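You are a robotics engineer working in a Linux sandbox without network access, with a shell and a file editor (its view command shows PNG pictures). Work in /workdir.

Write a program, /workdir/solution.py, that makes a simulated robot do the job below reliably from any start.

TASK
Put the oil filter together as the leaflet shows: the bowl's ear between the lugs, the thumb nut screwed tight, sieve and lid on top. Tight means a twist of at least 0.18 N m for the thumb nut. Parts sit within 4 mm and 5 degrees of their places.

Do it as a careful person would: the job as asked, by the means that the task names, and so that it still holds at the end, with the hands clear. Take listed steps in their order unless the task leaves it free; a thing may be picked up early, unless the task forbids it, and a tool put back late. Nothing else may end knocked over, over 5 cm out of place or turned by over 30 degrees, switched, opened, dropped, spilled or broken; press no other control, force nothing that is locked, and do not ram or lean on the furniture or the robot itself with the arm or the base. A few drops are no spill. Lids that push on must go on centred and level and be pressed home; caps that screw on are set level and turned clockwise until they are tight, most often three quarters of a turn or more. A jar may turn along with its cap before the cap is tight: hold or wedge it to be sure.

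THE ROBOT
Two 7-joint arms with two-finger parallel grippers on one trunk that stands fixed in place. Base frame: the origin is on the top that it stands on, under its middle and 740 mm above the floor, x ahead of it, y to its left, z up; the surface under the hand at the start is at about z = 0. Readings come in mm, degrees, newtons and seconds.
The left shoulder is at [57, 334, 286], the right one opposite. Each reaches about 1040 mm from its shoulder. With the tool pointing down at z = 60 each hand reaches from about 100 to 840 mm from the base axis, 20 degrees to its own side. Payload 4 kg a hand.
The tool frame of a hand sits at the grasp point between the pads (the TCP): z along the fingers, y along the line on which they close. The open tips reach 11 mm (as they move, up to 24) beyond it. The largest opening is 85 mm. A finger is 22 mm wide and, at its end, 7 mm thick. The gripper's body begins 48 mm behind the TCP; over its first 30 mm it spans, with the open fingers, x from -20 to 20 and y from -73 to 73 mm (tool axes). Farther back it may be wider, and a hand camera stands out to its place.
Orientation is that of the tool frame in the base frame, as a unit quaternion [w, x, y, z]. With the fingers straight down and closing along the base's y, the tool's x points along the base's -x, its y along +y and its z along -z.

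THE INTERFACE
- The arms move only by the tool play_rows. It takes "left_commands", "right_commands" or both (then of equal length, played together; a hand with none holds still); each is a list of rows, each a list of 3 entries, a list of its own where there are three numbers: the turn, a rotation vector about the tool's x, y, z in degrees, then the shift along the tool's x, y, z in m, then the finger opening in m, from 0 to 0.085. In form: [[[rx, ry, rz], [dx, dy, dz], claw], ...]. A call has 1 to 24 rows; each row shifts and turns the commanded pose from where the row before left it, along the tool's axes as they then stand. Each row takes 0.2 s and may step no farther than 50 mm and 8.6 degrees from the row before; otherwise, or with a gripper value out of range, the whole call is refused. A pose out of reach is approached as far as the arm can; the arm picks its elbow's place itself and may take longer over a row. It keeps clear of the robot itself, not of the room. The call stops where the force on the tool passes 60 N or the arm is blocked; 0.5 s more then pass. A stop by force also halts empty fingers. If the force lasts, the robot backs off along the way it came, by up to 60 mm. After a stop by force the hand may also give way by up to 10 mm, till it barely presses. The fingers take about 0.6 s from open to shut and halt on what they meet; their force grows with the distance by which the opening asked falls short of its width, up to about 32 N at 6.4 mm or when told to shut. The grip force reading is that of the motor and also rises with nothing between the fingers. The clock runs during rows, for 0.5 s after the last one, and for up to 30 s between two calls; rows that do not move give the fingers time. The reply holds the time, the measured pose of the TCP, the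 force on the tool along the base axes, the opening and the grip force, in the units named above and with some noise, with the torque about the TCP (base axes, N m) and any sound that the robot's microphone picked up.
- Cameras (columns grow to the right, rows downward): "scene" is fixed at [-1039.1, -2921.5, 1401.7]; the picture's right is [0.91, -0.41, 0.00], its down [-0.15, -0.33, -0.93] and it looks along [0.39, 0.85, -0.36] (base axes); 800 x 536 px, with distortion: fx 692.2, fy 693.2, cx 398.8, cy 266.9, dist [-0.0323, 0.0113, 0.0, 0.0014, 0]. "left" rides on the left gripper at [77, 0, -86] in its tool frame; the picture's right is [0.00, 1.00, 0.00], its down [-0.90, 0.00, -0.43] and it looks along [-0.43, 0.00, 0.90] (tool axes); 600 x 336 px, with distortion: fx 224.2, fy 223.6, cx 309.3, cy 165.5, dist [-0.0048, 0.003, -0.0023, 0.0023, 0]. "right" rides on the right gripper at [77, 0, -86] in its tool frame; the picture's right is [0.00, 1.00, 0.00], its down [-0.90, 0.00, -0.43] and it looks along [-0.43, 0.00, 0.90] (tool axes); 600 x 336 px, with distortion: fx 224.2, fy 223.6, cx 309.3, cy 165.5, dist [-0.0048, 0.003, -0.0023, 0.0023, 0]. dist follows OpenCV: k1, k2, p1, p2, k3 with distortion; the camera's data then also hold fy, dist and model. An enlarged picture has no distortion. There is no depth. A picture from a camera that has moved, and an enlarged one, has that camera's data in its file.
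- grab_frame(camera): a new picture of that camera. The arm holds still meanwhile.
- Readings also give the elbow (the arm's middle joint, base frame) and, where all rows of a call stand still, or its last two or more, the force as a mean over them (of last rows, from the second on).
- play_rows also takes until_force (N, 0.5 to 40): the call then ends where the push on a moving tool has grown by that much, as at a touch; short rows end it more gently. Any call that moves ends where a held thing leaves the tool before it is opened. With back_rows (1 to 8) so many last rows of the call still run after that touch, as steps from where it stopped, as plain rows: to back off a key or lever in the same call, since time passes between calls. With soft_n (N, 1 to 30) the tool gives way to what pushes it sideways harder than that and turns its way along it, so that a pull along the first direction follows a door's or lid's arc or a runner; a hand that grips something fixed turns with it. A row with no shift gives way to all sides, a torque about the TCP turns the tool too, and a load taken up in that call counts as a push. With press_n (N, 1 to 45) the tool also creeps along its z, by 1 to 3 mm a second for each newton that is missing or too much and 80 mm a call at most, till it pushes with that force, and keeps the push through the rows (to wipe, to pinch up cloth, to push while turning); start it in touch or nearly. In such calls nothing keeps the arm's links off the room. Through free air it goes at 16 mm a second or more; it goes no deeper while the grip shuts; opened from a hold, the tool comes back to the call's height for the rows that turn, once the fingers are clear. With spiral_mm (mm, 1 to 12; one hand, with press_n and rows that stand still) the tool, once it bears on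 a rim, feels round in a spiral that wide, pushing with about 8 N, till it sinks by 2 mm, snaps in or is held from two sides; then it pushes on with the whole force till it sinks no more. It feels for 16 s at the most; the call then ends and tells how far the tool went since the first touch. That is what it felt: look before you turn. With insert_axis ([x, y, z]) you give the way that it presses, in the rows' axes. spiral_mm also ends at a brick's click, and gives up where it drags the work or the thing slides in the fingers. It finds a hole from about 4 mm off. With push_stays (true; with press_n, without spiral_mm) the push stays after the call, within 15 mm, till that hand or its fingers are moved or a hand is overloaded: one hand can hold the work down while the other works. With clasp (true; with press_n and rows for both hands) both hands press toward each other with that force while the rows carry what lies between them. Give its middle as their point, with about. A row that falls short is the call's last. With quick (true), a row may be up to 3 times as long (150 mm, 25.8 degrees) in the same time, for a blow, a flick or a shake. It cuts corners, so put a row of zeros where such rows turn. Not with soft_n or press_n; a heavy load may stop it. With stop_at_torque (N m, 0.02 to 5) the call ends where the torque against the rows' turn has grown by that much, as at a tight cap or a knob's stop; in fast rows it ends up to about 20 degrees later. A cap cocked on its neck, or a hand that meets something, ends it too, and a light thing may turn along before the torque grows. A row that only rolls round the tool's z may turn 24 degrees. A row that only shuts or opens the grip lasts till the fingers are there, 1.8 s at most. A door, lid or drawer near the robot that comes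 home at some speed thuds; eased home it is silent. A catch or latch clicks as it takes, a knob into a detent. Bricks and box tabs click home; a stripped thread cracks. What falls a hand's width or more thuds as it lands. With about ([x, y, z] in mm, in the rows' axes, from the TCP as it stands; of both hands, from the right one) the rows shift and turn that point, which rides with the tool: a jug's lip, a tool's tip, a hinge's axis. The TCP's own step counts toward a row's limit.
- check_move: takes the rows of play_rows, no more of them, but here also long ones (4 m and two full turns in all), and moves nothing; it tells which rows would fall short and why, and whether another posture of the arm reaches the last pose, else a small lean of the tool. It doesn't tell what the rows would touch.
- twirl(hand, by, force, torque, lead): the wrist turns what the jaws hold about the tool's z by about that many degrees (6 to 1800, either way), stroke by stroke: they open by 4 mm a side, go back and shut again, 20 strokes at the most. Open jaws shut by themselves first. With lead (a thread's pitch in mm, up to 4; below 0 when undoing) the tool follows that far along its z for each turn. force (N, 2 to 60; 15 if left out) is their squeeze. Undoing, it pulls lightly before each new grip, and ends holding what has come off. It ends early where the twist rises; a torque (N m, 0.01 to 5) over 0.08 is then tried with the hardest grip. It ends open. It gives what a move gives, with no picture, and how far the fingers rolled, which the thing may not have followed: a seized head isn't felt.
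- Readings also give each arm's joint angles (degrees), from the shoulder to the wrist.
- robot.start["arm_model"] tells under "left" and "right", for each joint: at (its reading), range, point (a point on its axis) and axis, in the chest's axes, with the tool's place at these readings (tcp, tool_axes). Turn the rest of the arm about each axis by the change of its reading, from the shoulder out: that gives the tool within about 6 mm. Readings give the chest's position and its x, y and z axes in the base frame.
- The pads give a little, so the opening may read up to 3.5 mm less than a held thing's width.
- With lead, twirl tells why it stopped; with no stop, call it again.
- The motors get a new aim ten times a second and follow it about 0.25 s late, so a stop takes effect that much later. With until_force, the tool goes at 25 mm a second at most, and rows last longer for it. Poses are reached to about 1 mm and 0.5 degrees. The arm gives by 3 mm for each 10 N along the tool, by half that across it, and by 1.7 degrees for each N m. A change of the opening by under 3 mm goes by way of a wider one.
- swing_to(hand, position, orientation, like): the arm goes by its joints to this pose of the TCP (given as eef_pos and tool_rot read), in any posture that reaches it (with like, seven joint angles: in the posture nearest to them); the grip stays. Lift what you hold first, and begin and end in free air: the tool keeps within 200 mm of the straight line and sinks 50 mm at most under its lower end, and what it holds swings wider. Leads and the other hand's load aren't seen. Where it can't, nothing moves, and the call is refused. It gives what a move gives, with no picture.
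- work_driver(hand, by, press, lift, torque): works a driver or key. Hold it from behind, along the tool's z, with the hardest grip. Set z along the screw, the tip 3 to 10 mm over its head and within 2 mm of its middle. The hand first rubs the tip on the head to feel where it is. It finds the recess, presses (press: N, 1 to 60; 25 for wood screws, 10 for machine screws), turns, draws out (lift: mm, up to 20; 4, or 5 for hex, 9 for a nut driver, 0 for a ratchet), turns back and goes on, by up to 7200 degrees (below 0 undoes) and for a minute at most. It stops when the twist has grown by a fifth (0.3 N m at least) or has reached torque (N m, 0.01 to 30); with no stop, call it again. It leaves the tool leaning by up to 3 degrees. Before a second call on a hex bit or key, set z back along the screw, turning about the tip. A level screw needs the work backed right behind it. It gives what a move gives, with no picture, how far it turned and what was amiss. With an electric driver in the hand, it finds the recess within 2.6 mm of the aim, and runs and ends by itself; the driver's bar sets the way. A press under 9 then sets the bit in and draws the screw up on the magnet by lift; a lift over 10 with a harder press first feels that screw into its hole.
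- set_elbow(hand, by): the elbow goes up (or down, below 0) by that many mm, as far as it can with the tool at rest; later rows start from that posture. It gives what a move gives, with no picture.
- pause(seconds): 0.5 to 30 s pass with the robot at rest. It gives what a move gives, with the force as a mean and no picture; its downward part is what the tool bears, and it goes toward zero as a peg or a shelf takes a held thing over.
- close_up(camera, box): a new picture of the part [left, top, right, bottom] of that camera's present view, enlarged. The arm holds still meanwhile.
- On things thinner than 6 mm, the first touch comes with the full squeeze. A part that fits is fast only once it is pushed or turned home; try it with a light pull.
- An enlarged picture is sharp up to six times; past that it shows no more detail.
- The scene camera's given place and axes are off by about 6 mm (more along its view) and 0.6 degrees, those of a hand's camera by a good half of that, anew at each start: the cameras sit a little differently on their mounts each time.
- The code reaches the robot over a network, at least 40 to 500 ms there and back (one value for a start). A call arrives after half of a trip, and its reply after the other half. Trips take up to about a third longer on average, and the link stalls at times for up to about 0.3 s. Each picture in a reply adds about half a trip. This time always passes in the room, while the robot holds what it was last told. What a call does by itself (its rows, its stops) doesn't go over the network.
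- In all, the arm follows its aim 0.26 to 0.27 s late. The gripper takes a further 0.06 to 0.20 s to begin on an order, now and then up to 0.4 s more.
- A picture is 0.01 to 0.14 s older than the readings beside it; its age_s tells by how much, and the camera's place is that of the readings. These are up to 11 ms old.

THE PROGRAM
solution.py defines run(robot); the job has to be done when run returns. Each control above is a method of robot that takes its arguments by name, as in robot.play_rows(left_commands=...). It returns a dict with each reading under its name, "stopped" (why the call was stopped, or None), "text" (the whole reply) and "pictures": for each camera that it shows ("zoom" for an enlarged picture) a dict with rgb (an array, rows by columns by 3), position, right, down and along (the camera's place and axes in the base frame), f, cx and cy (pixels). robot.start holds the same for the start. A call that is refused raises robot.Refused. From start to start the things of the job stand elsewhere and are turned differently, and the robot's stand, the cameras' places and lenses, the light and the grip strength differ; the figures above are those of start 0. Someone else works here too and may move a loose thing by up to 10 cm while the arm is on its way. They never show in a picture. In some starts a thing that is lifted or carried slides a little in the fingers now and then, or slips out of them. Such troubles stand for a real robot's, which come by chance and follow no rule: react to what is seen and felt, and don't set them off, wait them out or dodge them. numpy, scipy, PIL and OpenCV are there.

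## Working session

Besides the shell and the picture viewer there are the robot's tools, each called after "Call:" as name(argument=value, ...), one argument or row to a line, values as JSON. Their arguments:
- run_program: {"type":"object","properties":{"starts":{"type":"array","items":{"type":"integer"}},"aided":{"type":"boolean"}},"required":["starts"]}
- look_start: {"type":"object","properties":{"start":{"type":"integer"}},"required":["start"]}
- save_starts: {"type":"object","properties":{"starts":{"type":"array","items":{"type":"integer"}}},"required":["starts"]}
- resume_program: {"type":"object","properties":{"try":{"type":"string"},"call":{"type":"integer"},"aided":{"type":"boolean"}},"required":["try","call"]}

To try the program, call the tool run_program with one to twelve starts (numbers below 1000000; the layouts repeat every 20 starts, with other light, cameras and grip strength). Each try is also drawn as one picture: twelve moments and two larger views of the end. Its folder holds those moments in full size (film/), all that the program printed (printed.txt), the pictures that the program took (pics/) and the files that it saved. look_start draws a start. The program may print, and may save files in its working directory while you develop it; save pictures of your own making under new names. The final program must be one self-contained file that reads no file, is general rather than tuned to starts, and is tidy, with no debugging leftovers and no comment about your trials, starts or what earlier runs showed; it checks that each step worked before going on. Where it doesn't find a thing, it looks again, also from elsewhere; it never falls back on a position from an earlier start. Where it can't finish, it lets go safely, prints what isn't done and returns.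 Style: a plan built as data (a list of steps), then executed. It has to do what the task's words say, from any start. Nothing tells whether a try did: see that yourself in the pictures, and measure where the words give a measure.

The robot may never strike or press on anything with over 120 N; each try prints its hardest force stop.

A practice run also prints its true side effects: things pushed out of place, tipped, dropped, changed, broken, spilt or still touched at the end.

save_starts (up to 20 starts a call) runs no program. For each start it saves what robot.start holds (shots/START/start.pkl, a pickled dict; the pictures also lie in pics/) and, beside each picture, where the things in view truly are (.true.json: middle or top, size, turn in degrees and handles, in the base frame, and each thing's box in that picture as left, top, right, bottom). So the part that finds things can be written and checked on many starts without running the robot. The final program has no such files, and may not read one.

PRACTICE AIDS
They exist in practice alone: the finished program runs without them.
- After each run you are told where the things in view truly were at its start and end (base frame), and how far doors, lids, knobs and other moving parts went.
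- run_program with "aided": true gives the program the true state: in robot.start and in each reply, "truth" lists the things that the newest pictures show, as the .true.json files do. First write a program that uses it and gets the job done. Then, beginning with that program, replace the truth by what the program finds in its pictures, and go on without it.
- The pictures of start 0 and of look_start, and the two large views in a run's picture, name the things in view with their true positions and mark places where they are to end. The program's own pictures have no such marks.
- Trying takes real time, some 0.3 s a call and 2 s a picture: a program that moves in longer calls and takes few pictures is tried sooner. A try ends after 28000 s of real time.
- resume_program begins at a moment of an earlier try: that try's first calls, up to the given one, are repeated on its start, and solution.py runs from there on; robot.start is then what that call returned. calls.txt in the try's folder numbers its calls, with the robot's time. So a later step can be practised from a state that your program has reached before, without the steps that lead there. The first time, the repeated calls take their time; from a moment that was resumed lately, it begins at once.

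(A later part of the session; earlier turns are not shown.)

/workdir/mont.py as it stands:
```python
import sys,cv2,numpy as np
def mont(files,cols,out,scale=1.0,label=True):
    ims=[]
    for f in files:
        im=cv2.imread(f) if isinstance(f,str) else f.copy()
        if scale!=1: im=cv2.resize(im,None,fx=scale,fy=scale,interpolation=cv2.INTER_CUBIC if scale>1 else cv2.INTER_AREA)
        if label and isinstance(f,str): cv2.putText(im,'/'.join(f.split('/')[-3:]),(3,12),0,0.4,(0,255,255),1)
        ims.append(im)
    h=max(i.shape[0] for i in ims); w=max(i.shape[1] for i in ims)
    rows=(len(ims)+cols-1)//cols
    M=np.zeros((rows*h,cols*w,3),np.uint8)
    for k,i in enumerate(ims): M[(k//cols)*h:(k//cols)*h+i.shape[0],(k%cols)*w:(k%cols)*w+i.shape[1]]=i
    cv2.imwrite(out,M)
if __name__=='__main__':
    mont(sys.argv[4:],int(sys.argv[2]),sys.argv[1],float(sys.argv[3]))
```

View /workdir/v/a.png

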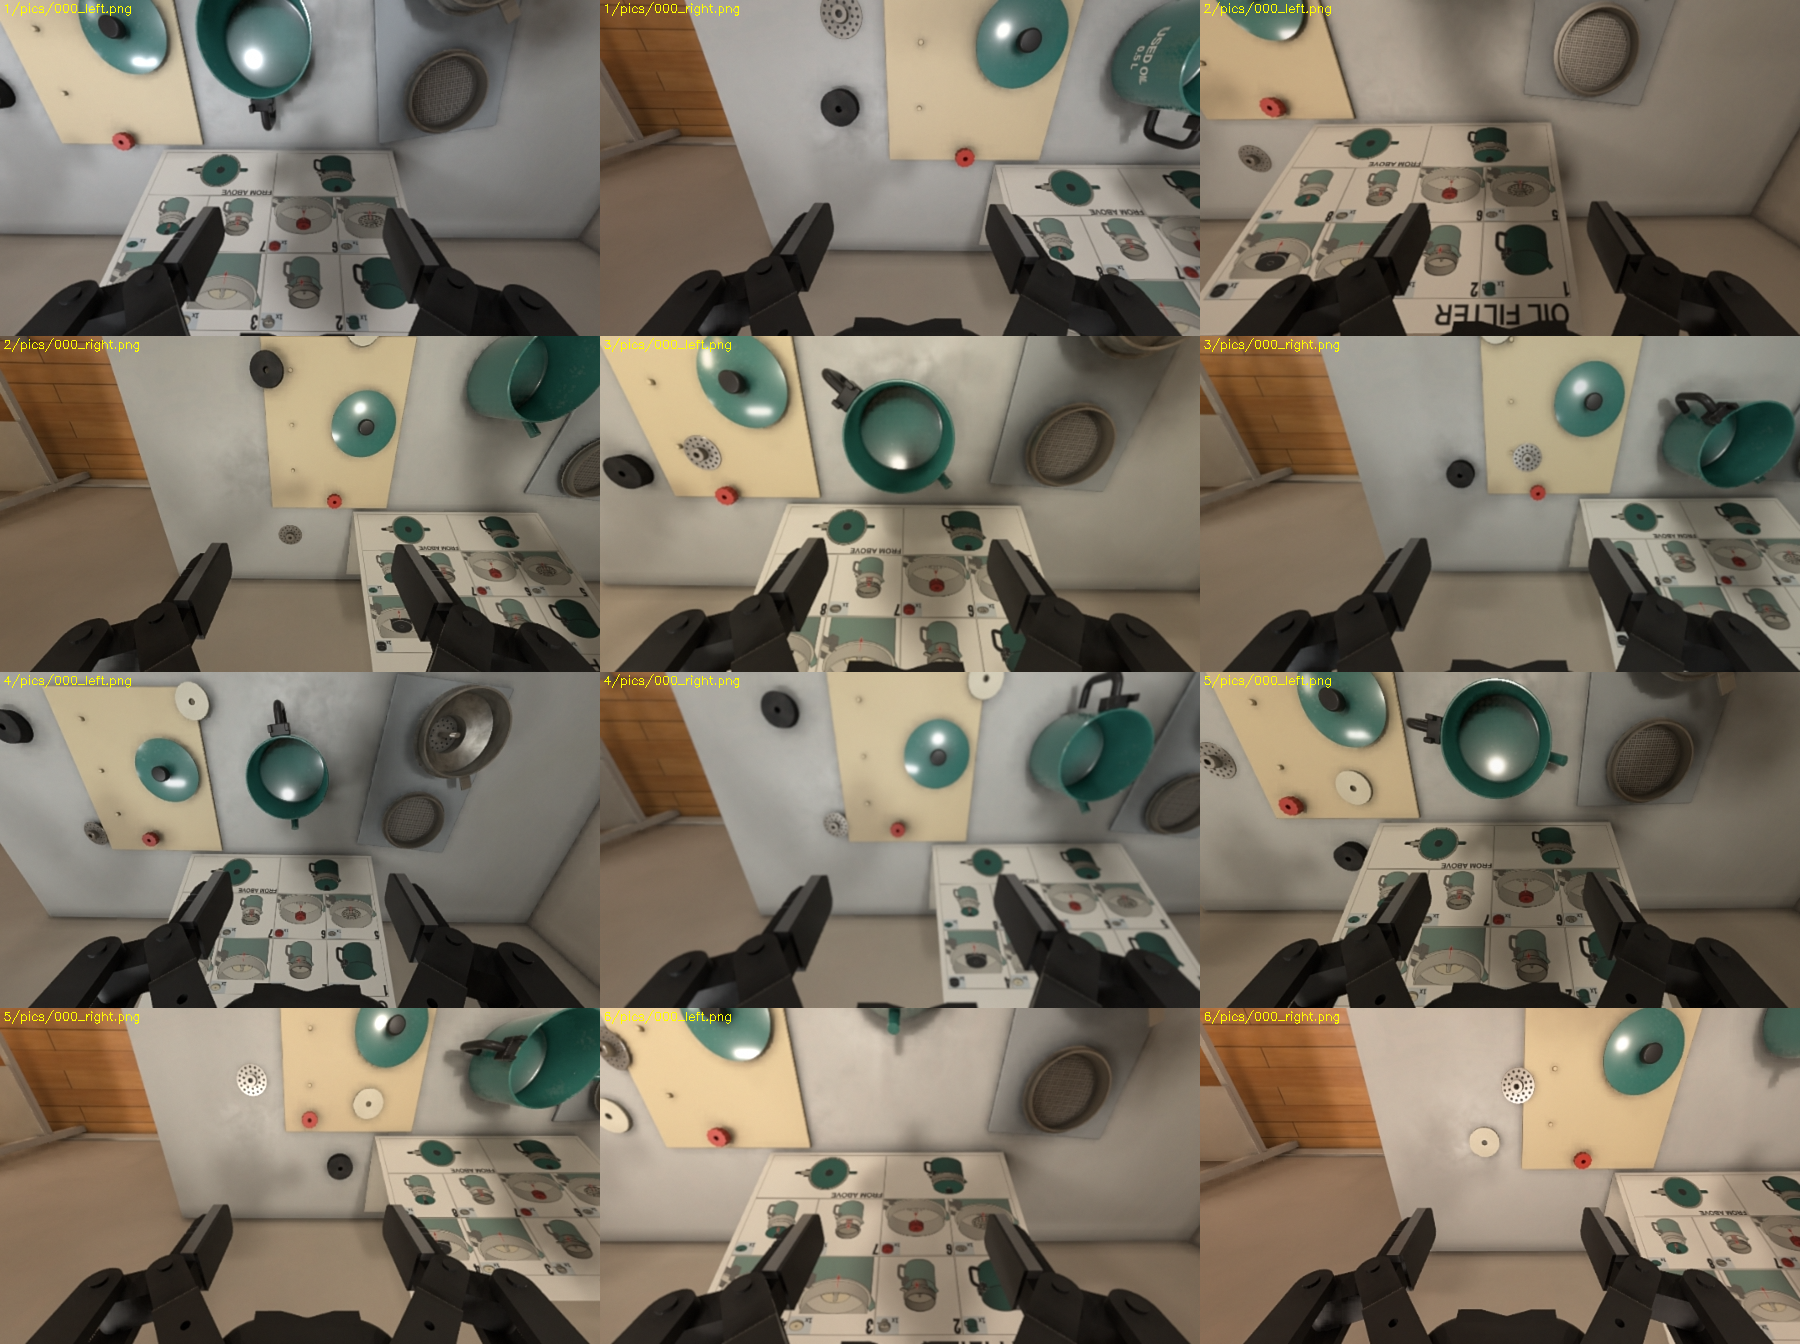

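View /workdir/v/b.png

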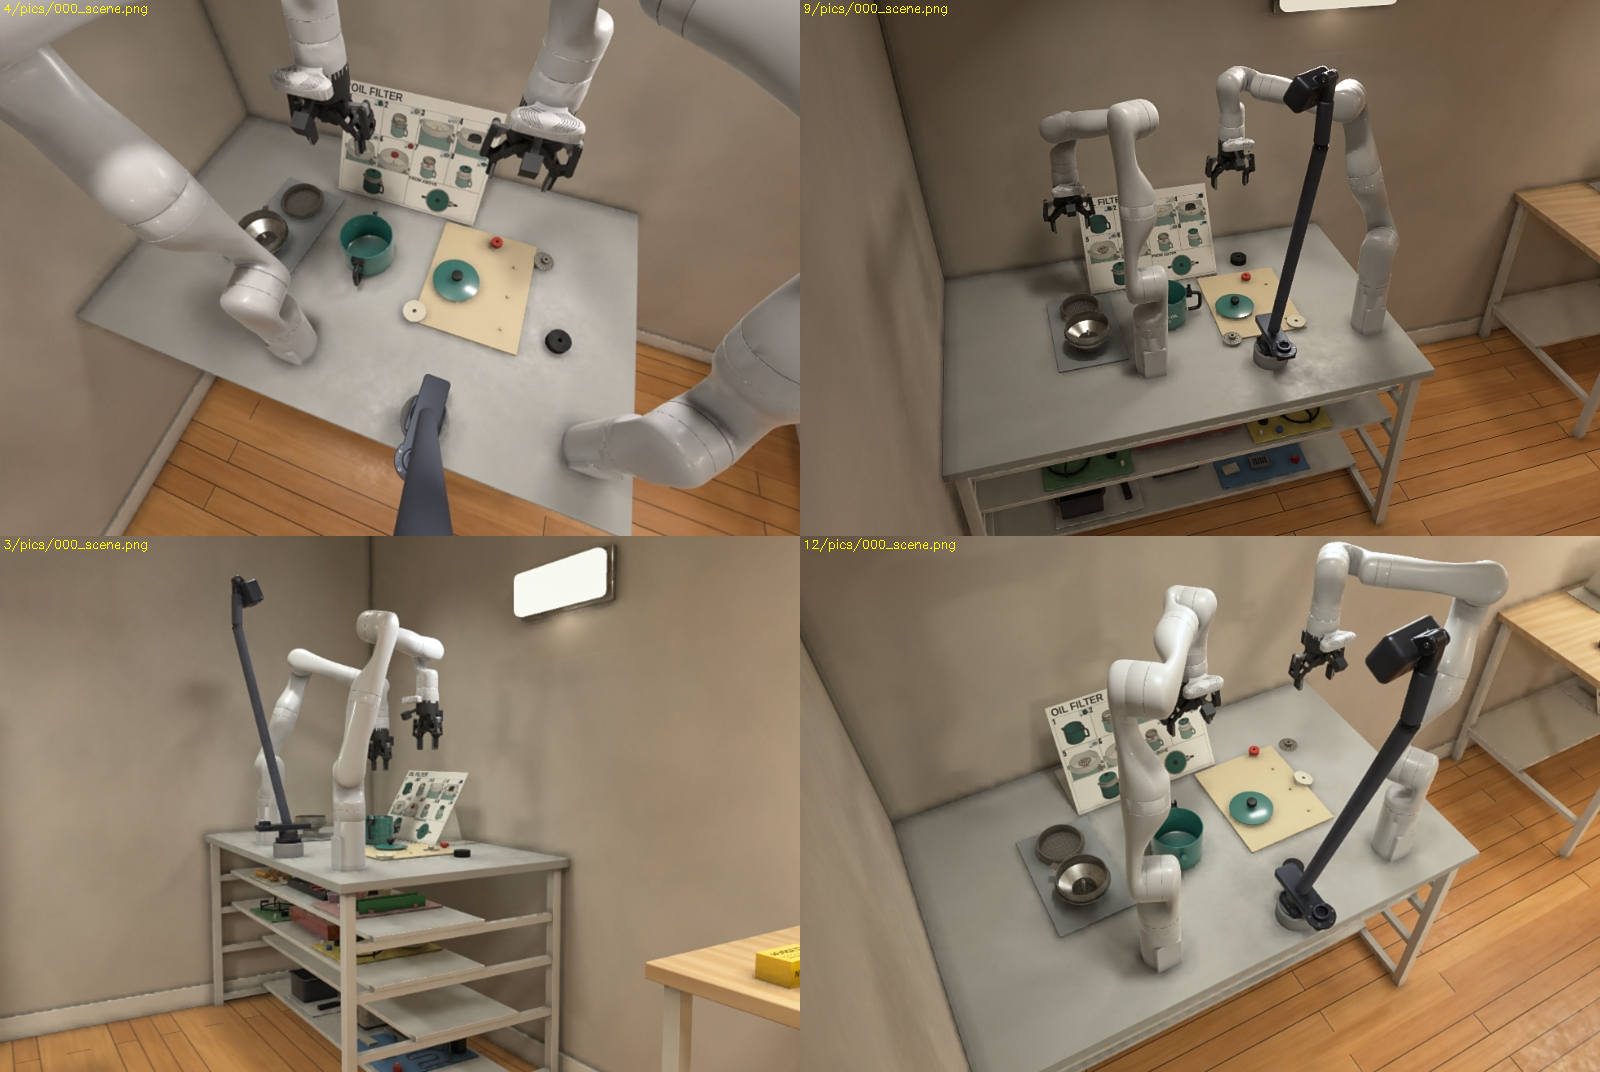

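```bash
cd /workdir; cat > lib0.py <<'E'
import numpy as np, cv2, json, pickle
from scipy.spatial.transform import Rotation as Rot
def quat_R(q): return Rot.from_quat([q[1],q[2],q[3],q[0]]).as_matrix()
def R_quat(R):
    q=Rot.from_matrix(R).as_quat(); return [float(q[3]),float(q[0]),float(q[1]),float(q[2])]
DOWN=np.diag([-1.,1,-1])
def Rz(d): return Rot.from_euler('z',d,degrees=True).as_matrix()
def Ry(d): return Rot.from_euler('y',d,degrees=True).as_matrix()
def Rx(d): return Rot.from_euler('x',d,degrees=True).as_matrix()
CAM=np.array([77,0,-86.]); ALONG=np.array([-0.43,0,0.903])
class B:
    def __init__(s,robot):
        s.r=robot; s.last=robot.start; s.grip={'left':85,'right':85}; s.n=0
    def pose(s,h): return np.array(s.last[h+'_eef_pos'],float),quat_R(s.last[h+'_tool_rot'])
    def call(s,name,**k):
        o=getattr(s.r,name)(**k)
        if 'left_eef_pos' in o: s.last=o
        return o
    def rows(s,p0,R0,p1,R1,g,step=45,turn=8.0,n=None):
        rv=Rot.from_matrix(R0.T@R1).as_rotvec(degrees=True)
        n=n or max(1,int(np.ceil(np.linalg.norm(p1-p0)/step)),int(np.ceil(np.linalg.norm(rv)/turn)))
        out=[];R=R0
        dR=Rot.from_rotvec(rv/n,degrees=True).as_matrix()
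        for i in range(n):
            out.append([list(map(float,rv/n)),list(map(float,R.T@(p1-p0)/n/1000)),g/1000]); R=R@dR
        return out
    def go(s,h,p,R=None,g=None,step=45,turn=8.0,**k):
        p0,R0=s.pose(h); R=R0 if R is None else R; p=np.array(p,float)
        if g is not None: s.grip[h]=g
        rows=s.rows(p0,R0,p,R,s.grip[h],step,turn)
        for i in range(0,len(rows),24):
            o=s.call('play_rows',**{h+'_commands':rows[i:i+24]},**k)
            if o['stopped']: print('STOP',o['stopped']); break
        p1,R1=s.pose(h)
        print('go',h,p.round(1),'err',(p1-p).round(1),np.round(Rot.from_matrix(R1@R.T).as_rotvec(degrees=True),2),'t',o['t'],'F',o[h+'_wrist_force'],'J',o[h+'_joint angles'])
        return o
    def look(s,h,target,dist,yaw=0,pitch=0):
        # camera looks at target; pitch=0: camera straight down
        R=Rz(yaw)@Ry(25.5-pitch)@DOWN
        p=np.array(target,float)-R@(CAM+ALONG*dist)
        return s.go(h,p,R)
    def shot(s,h,name,box=None):
        o=s.call('grab_frame',camera=h) if box is None else s.call('close_up',camera=h,box=box)
        pic=o['pictures']['zoom' if box else h]
        pickle.dump(pic,open(name+'.pkl','wb')); cv2.imwrite(name+'.png',pic['rgb'][...,::-1])
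        return pic
E
cat > e1.py <<'E'
def run(robot):
    b=B(robot)
    T={t['name']:t for t in robot.start['truth']}
    print(robot.start['truth'])
    o=b.look('left',[610,234,140],330,0,55)
    print(o['text']); print(o.keys(), o['pictures'].keys())
    b.shot('left','leaf')
    p=b.shot('left','leaf_a',[150,40,310,170]); print({k:(v if k!='rgb' else v.shape) for k,v in p.items()})
    b.shot('left','leaf_b',[300,40,460,170])
    b.shot('left','leaf_c',[150,150,310,280])
    b.shot('left','leaf_d',[300,150,460,280])
    b.shot('left','leaf_all',[130,20,490,300])
    b.look('left',[360,264,100],250,0,0)
    b.shot('left','pot'); b.shot('left','pot_z',[200,60,420,270])
    b.look('left',[288,480,80],220,0,0)
    b.shot('left','bowl'); b.shot('left','bowl_z',[200,60,420,270])
    b.look('left',[442,470,30],200,0,0)
    b.shot('left','sieve'); b.shot('left','sieve_z',[220,80,400,250])
    b.look('left',[288,480,50],250,60,45)
    b.shot('left','bowl_s',[220,80,400,250])
    b.look('right',[467,36,15],200,0,25)
    b.shot('right','plate',[260,125,360,205])
    b.look('right',[508,-118,15],200,0,25)
    b.shot('right','nut',[260,125,360,205])
    b.look('right',[345,24,25],200,0,25)
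    b.shot('right','lid',[210,85,410,245])
    b.look('right',[244,-224,15],200,0,25)
    b.shot('right','felt',[260,125,360,205])
    b.look('right',[154,59,15],200,90,25)
    b.shot('right','cart',[260,125,360,205])
E
cat lib0.py e1.py > solution.py
```

```text
(no output)
```

Call:
run_program(
  starts=[0],
  aided=true,
)

```text
start 0: the program ran to its end; ended at 29 s after 28 calls; force stops 0; side effects: none; picture: runs/002_start0/film.png
truly, at the start (base frame, mm): oil pot middle [373.0, 264.0, 56.0], turned 169.0 degrees; strainer bowl middle [288.0, 480.0, 49.0], turned 31.0 degrees; felt disc middle [244.0, -224.0, 4.0], turned -48.0 degrees; charcoal cartridge middle [154.0, 59.0, 11.0], turned -141.0 degrees; pressure plate middle [467.0, 36.0, 15.0], turned 74.0 degrees; crumb sieve middle [442.0, 470.0, 21.0], turned -91.0 degrees; oil pot lid middle [345.0, 24.0, 27.0], turned -90.0 degrees; thumb nut middle [508.0, -118.0, 17.0], turned -70.0 degrees; oil filter leaflet middle [630.0, 234.0, 133.0], turned -90.0 degrees; grey prep board middle [354.0, 472.0, 4.0], turned -91.0 degrees; beige prep board middle [365.0, -31.0, 7.0], turned -90.0 degrees
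truly, at the end (base frame, mm): oil pot middle [373.0, 264.0, 56.0], turned 169.0 degrees; strainer bowl middle [288.0, 480.0, 49.0], turned 31.0 degrees; felt disc middle [244.0, -224.0, 4.0], turned -48.0 degrees; charcoal cartridge middle [154.0, 59.0, 11.0], turned -141.0 degrees; pressure plate middle [467.0, 36.0, 15.0], turned 74.0 degrees; crumb sieve middle [442.0, 470.0, 21.0], turned -91.0 degrees; oil pot lid middle [345.0, 24.0, 27.0], turned -90.0 degrees; thumb nut middle [508.0, -118.0, 17.0], turned -70.0 degrees; grey prep board middle [354.0, 472.0, 4.0], turned -91.0 degrees; beige prep board middle [365.0, -31.0, 7.0], turned -90.0 degrees; pink prep board middle [230.0, -81.0, -150.0], turned -90.0 degrees; oil filter leaflet middle [630.0, 234.0, 133.0], turned -90.0 degrees; yellow prep board middle [230.0, -81.0, -293.0], turned -90.0 degrees
2.9, 127.1]
left_elbow: [75.5, 411.7, 699.6]
right_eef_pos: [456.9, -52.4, 362.7]
right_tool_rot: [0.0, 0.0, 1.0, 0.0]
right_wrist_force: [-0.9, -0.3, 0.2]
right_wrist_torque: [-0.01, 0.0, 0.0]
right_width: 85.1
right_gripper_force: 0.0
right_joint angles: [37.1, 23.7, 4.0, 66.1, -1.6, 90.2, 146.5]
right_elbow: [198.2, -232.9, 673.3]
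left joints allow a turn about the tool's z of: [80.0, -320.0]
chest position: [-0.0, 0.0, 286.0]
chest axes: [[1.0, 0.0, 0.0], [0.0, 1.0, 0.0], [0.0, 0.0, 1.0]]
dict_keys(['stopped', 'text', 't', 'left_eef_pos', 'left_tool_rot', 'left_wrist_force', 'left_wrist_torque', 'left_width', 'left_gripper_force', 'left_joint angles', 'left_elbow', 'right_eef_pos', 'right_tool_rot', 'right_wrist_force', 'right_wrist_torque', 'right_width', 'right_gripper_force', 'right_joint angles', 'right_elbow', "left joints allow a turn about the tool's z of", 'chest position', 'chest axes', 'truth', 'pictures']) dict_keys([])
{'position': array([340.7, 234. , 330.1]), 'right': array([ 2.4e-03,  1.0e+00, -8.0e-04]), 'down': array([ 5.762e-01, -7.000e-04,  8.173e-01]), 'along': array([ 0.8173, -0.0024, -0.5762]), 'f': 570.2, 'cx': 503.0, 'cy': 319.6, 'age_s': 0.039, 'rgb': (332, 600, 3)}
go left [392.6 264.  239.3] err [ 0.2 -0.3 -0.4] [-0.06  0.04  0.25] t 6.1 F [0.0, 0.7, 1.0] J [-29.0, 43.9, -67.2, 88.7, 24.0, 94.3, 138.1]
go left [320.6 480.  189.3] err [-0.8  0.8 -0.5] [-0.28 -0.09  0.3 ] t 8.9 F [-0.2, 0.4, -1.1] J [-62.7, 44.2, -68.7, 102.8, 36.0, 89.8, 160.7]
go left [474.6 470.  119.3] err [-0.9 -1.  -0.1] [ 0.06  0.04 -0.25] t 11.5 F [-0.4, 0.6, 0.7] J [-41.1, 60.4, -58.1, 76.6, 43.2, 94.7, 161.2]
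go left [250.3 414.7 171.6] err [12.8  2.8 -3.1] [-0.87  2.02 -2.97] t 15.4 F [-0.1, -0.1, -0.5] J [-69.9, -10.5, -56.0, 144.8, 8.7, 29.3, 129.4]
go right [458.8  36.  109.7] err [ 0.4  1.  -0.6] [-0.34 -0.04  0.  ] t 17.8 F [0.5, -0.6, -0.4] J [43.9, 42.6, 2.7, 81.6, -2.3, 56.3, 139.3]
go right [ 499.8 -118.   109.7] err [-1.  -1.  -1.4] [ 0.57  0.07 -0.  ] t 19.8 F [0.8, 0.8, 0.2] J [25.7, 36.6, 1.1, 94.3, -1.8, 49.4, 156.3]
go right [336.8  24.  119.7] err [ 0.8  0.6 -0.1] [-0.23  0.07 -0.23] t 22.2 F [-0.1, 0.1, 0.2] J [53.1, 31.9, 2.3, 101.0, -2.1, 47.6, 130.2]
go right [ 235.8 -224.   109.7] err [ 1.6 -1.4 -0.7] [ 0.23 -0.04  0.34] t 24.7 F [0.1, -0.5, 0.6] J [31.6, 9.4, 2.3, 144.5, -1.8, 26.4, 152.7]
go right [154.   50.8 109.7] err [0.4 0.9 0.2] [-0.23 -0.08 -0.16] t 28.4 F [0.6, 0.3, -0.1] J [51.1, 32.6, -35.7, 111.4, 26.6, 45.1, 167.9]
```

```bash
cd /workdir; ls runs/002_start0 runs/002_start0/*/; cat runs/002_start0/calls.txt | cut -c1-200; cd runs/002_start0; python3 ../../mont.py ../../v/a.png 2 1.5 leaf_{d,c,b,a}.png; python3 -c "
import cv2
im=cv2.imread('leaf_all.png'); print(im.shape); cv2.imwrite('../../v/b.png',cv2.resize(im[::-1,::-1],None,fx=2,fy=2,interpolation=cv2.INTER_CUBIC))
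im=cv2.imread('../../v/a.png'); cv2.imwrite('../../v/a.png',im[::-1,::-1])"
```

```text
runs/002_start0:
bowl.pkl
bowl.png
bowl_s.pkl
bowl_s.png
bowl_z.pkl
bowl_z.png
calls.txt
cart.pkl
cart.png
felt.pkl
felt.png
film
film.png
leaf.pkl
leaf.png
leaf_a.pkl
leaf_a.png
leaf_all.pkl
leaf_all.png
leaf_b.pkl
leaf_b.png
leaf_c.pkl
leaf_c.png
leaf_d.pkl
leaf_d.png
lid.pkl
lid.png
nut.pkl
nut.png
pics
plate.pkl
plate.png
pot.pkl
pot.png
pot_z.pkl
pot_z.png
printed.txt
sieve.pkl
sieve.png
sieve_z.pkl
sieve_z.png
solution.py

runs/002_start0/film/:
00_0s.png
01_0s.png
02_6s.png
03_6s.png
04_12s.png
05_12s.png
06_18s.png
07_18s.png
08_25s.png
09_25s.png
10_29s.png
11_29s.png

runs/002_start0/pics/:
000_left.json
000_left.png
000_right.json
000_right.png
000_scene.json
000_scene.png
002_left.json
002_left.png
003_zoom.json
003_zoom.png
004_zoom.json
004_zoom.png
005_zoom.json
005_zoom.png
006_zoom.json
006_zoom.png
007_zoom.json
007_zoom.png
010_left.json
010_left.png
011_zoom.json
011_zoom.png
013_left.json
013_left.png
014_zoom.json
014_zoom.png
017_left.json
017_left.png
018_zoom.json
018_zoom.png
020_zoom.json
020_zoom.png
023_zoom.json
023_zoom.png
025_zoom.json
025_zoom.png
027_zoom.json
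027_zoom.png
030_zoom.json
030_zoom.png
032_zoom.json
032_zoom.png
1 1.5 s play_rows
2 1.8 s grab_frame
3 2.2 s close_up
4 2.6 s close_up
5 3.0 s close_up
6 3.4 s close_up
7 3.8 s close_up
8 6.1 s play_rows
9 6.4 s grab_frame
10 6.8 s close_up
11 8.9 s play_rows
12 9.2 s grab_frame
13 9.6 s close_up
14 11.5 s play_rows
15 11.8 s grab_frame
16 12.2 s close_up
17 15.4 s play_rows
18 15.7 s close_up
19 17.8 s play_rows
20 18.1 s close_up
21 19.8 s play_rows
22 20.1 s close_up
23 22.2 s play_rows
24 22.4 s close_up
25 24.7 s play_rows
26 24.9 s close_up
27 28.4 s play_rows
28 28.7 s close_up
(332, 600, 3)
```

View /workdir/v/b.png

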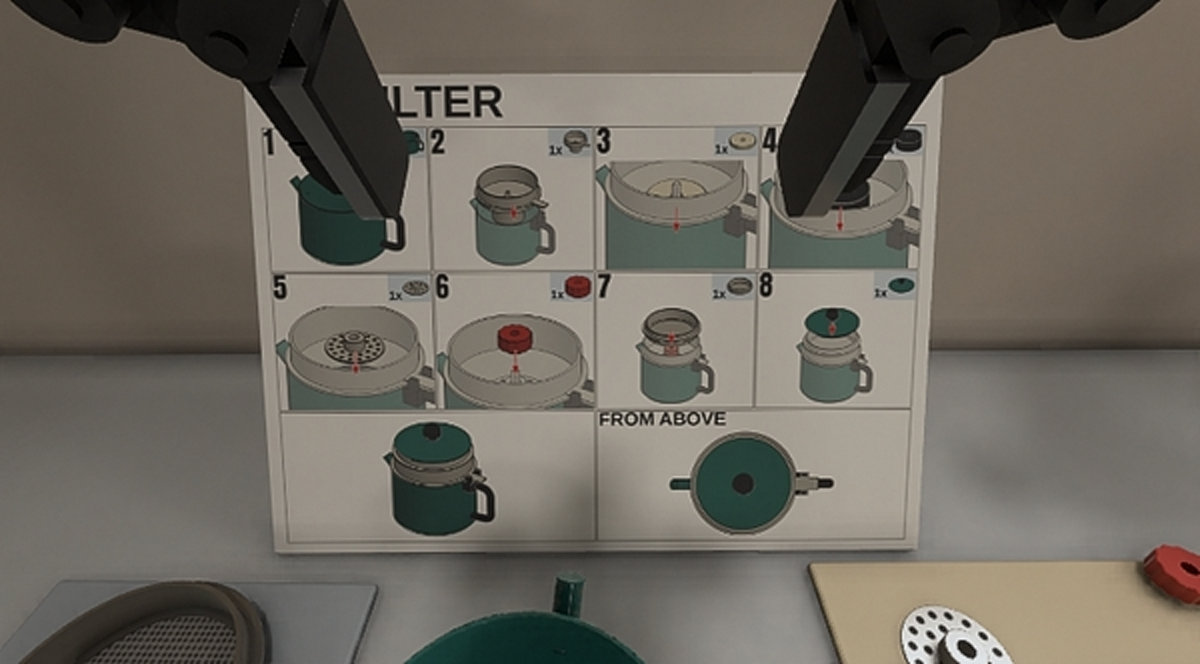

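View /workdir/v/a.png

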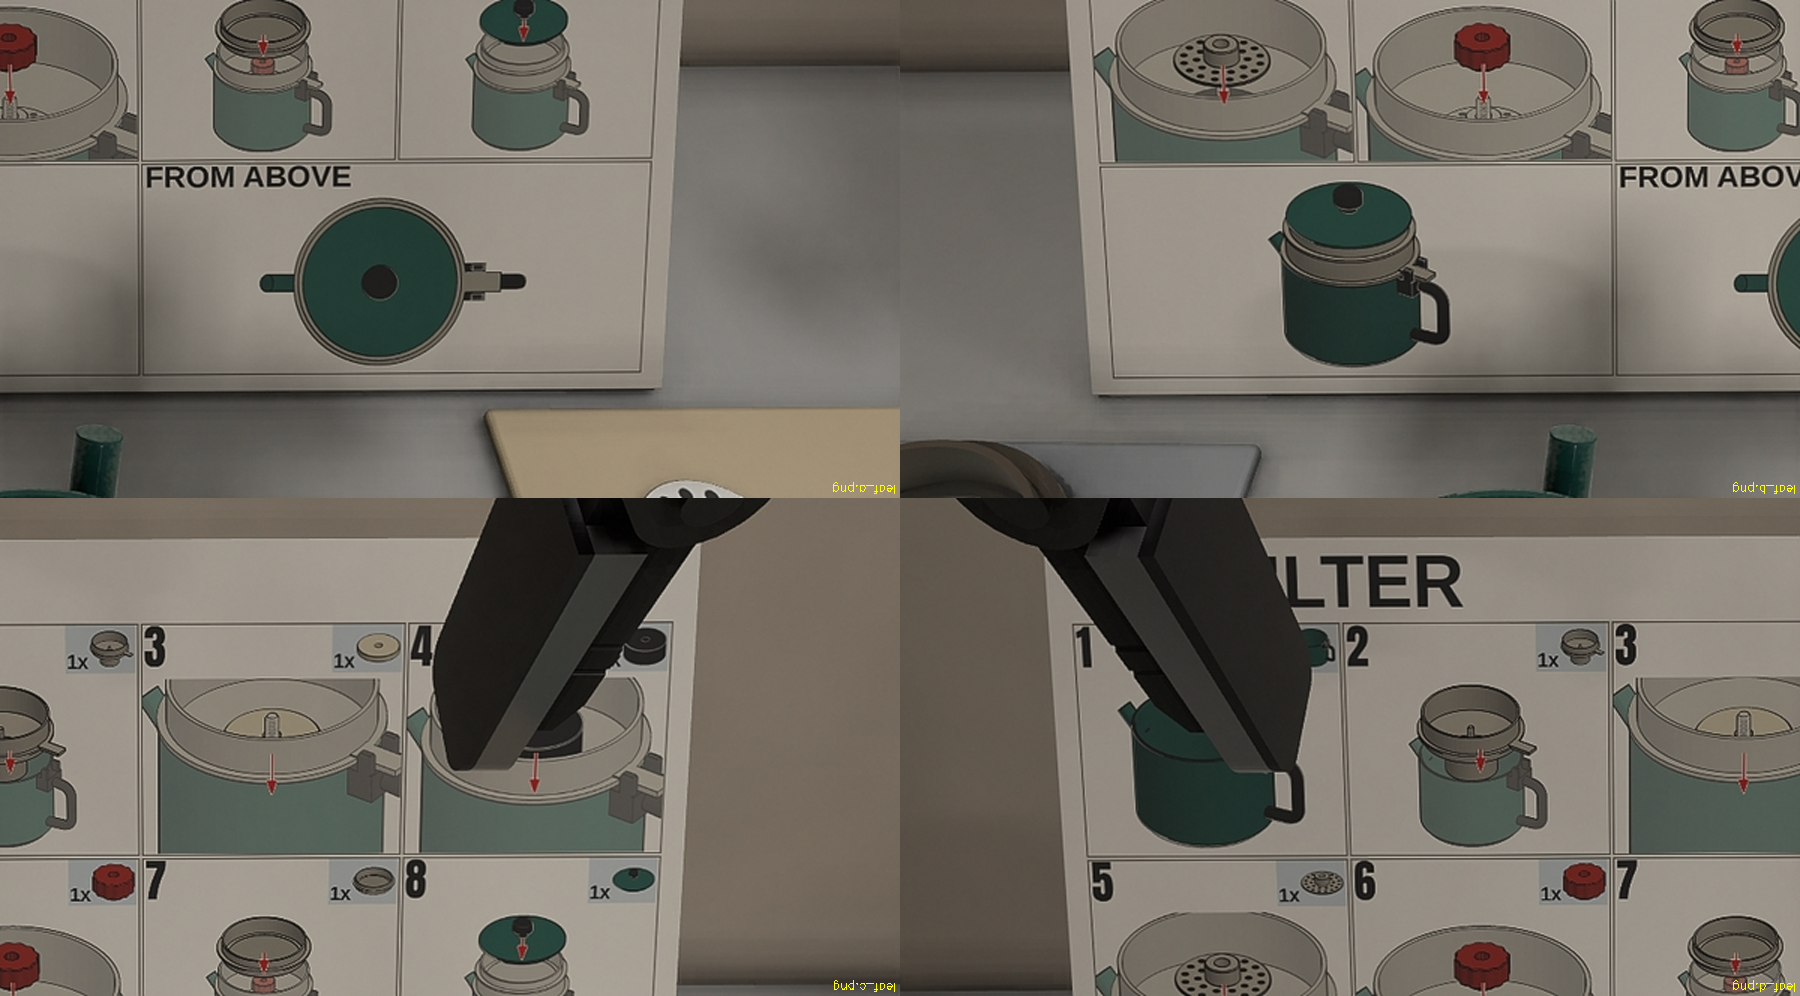

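```bash
cd /workdir/runs/002_start0; python3 ../../mont.py ../../v/a.png 2 1.5 pot.png pot_z.png bowl.png bowl_z.png bowl_s.png sieve_z.png;  python3 ../../mont.py ../../v/b.png 2 1.5 plate.png nut.png lid.png felt.png cart.png sieve.png
```

```text
(no output)
```

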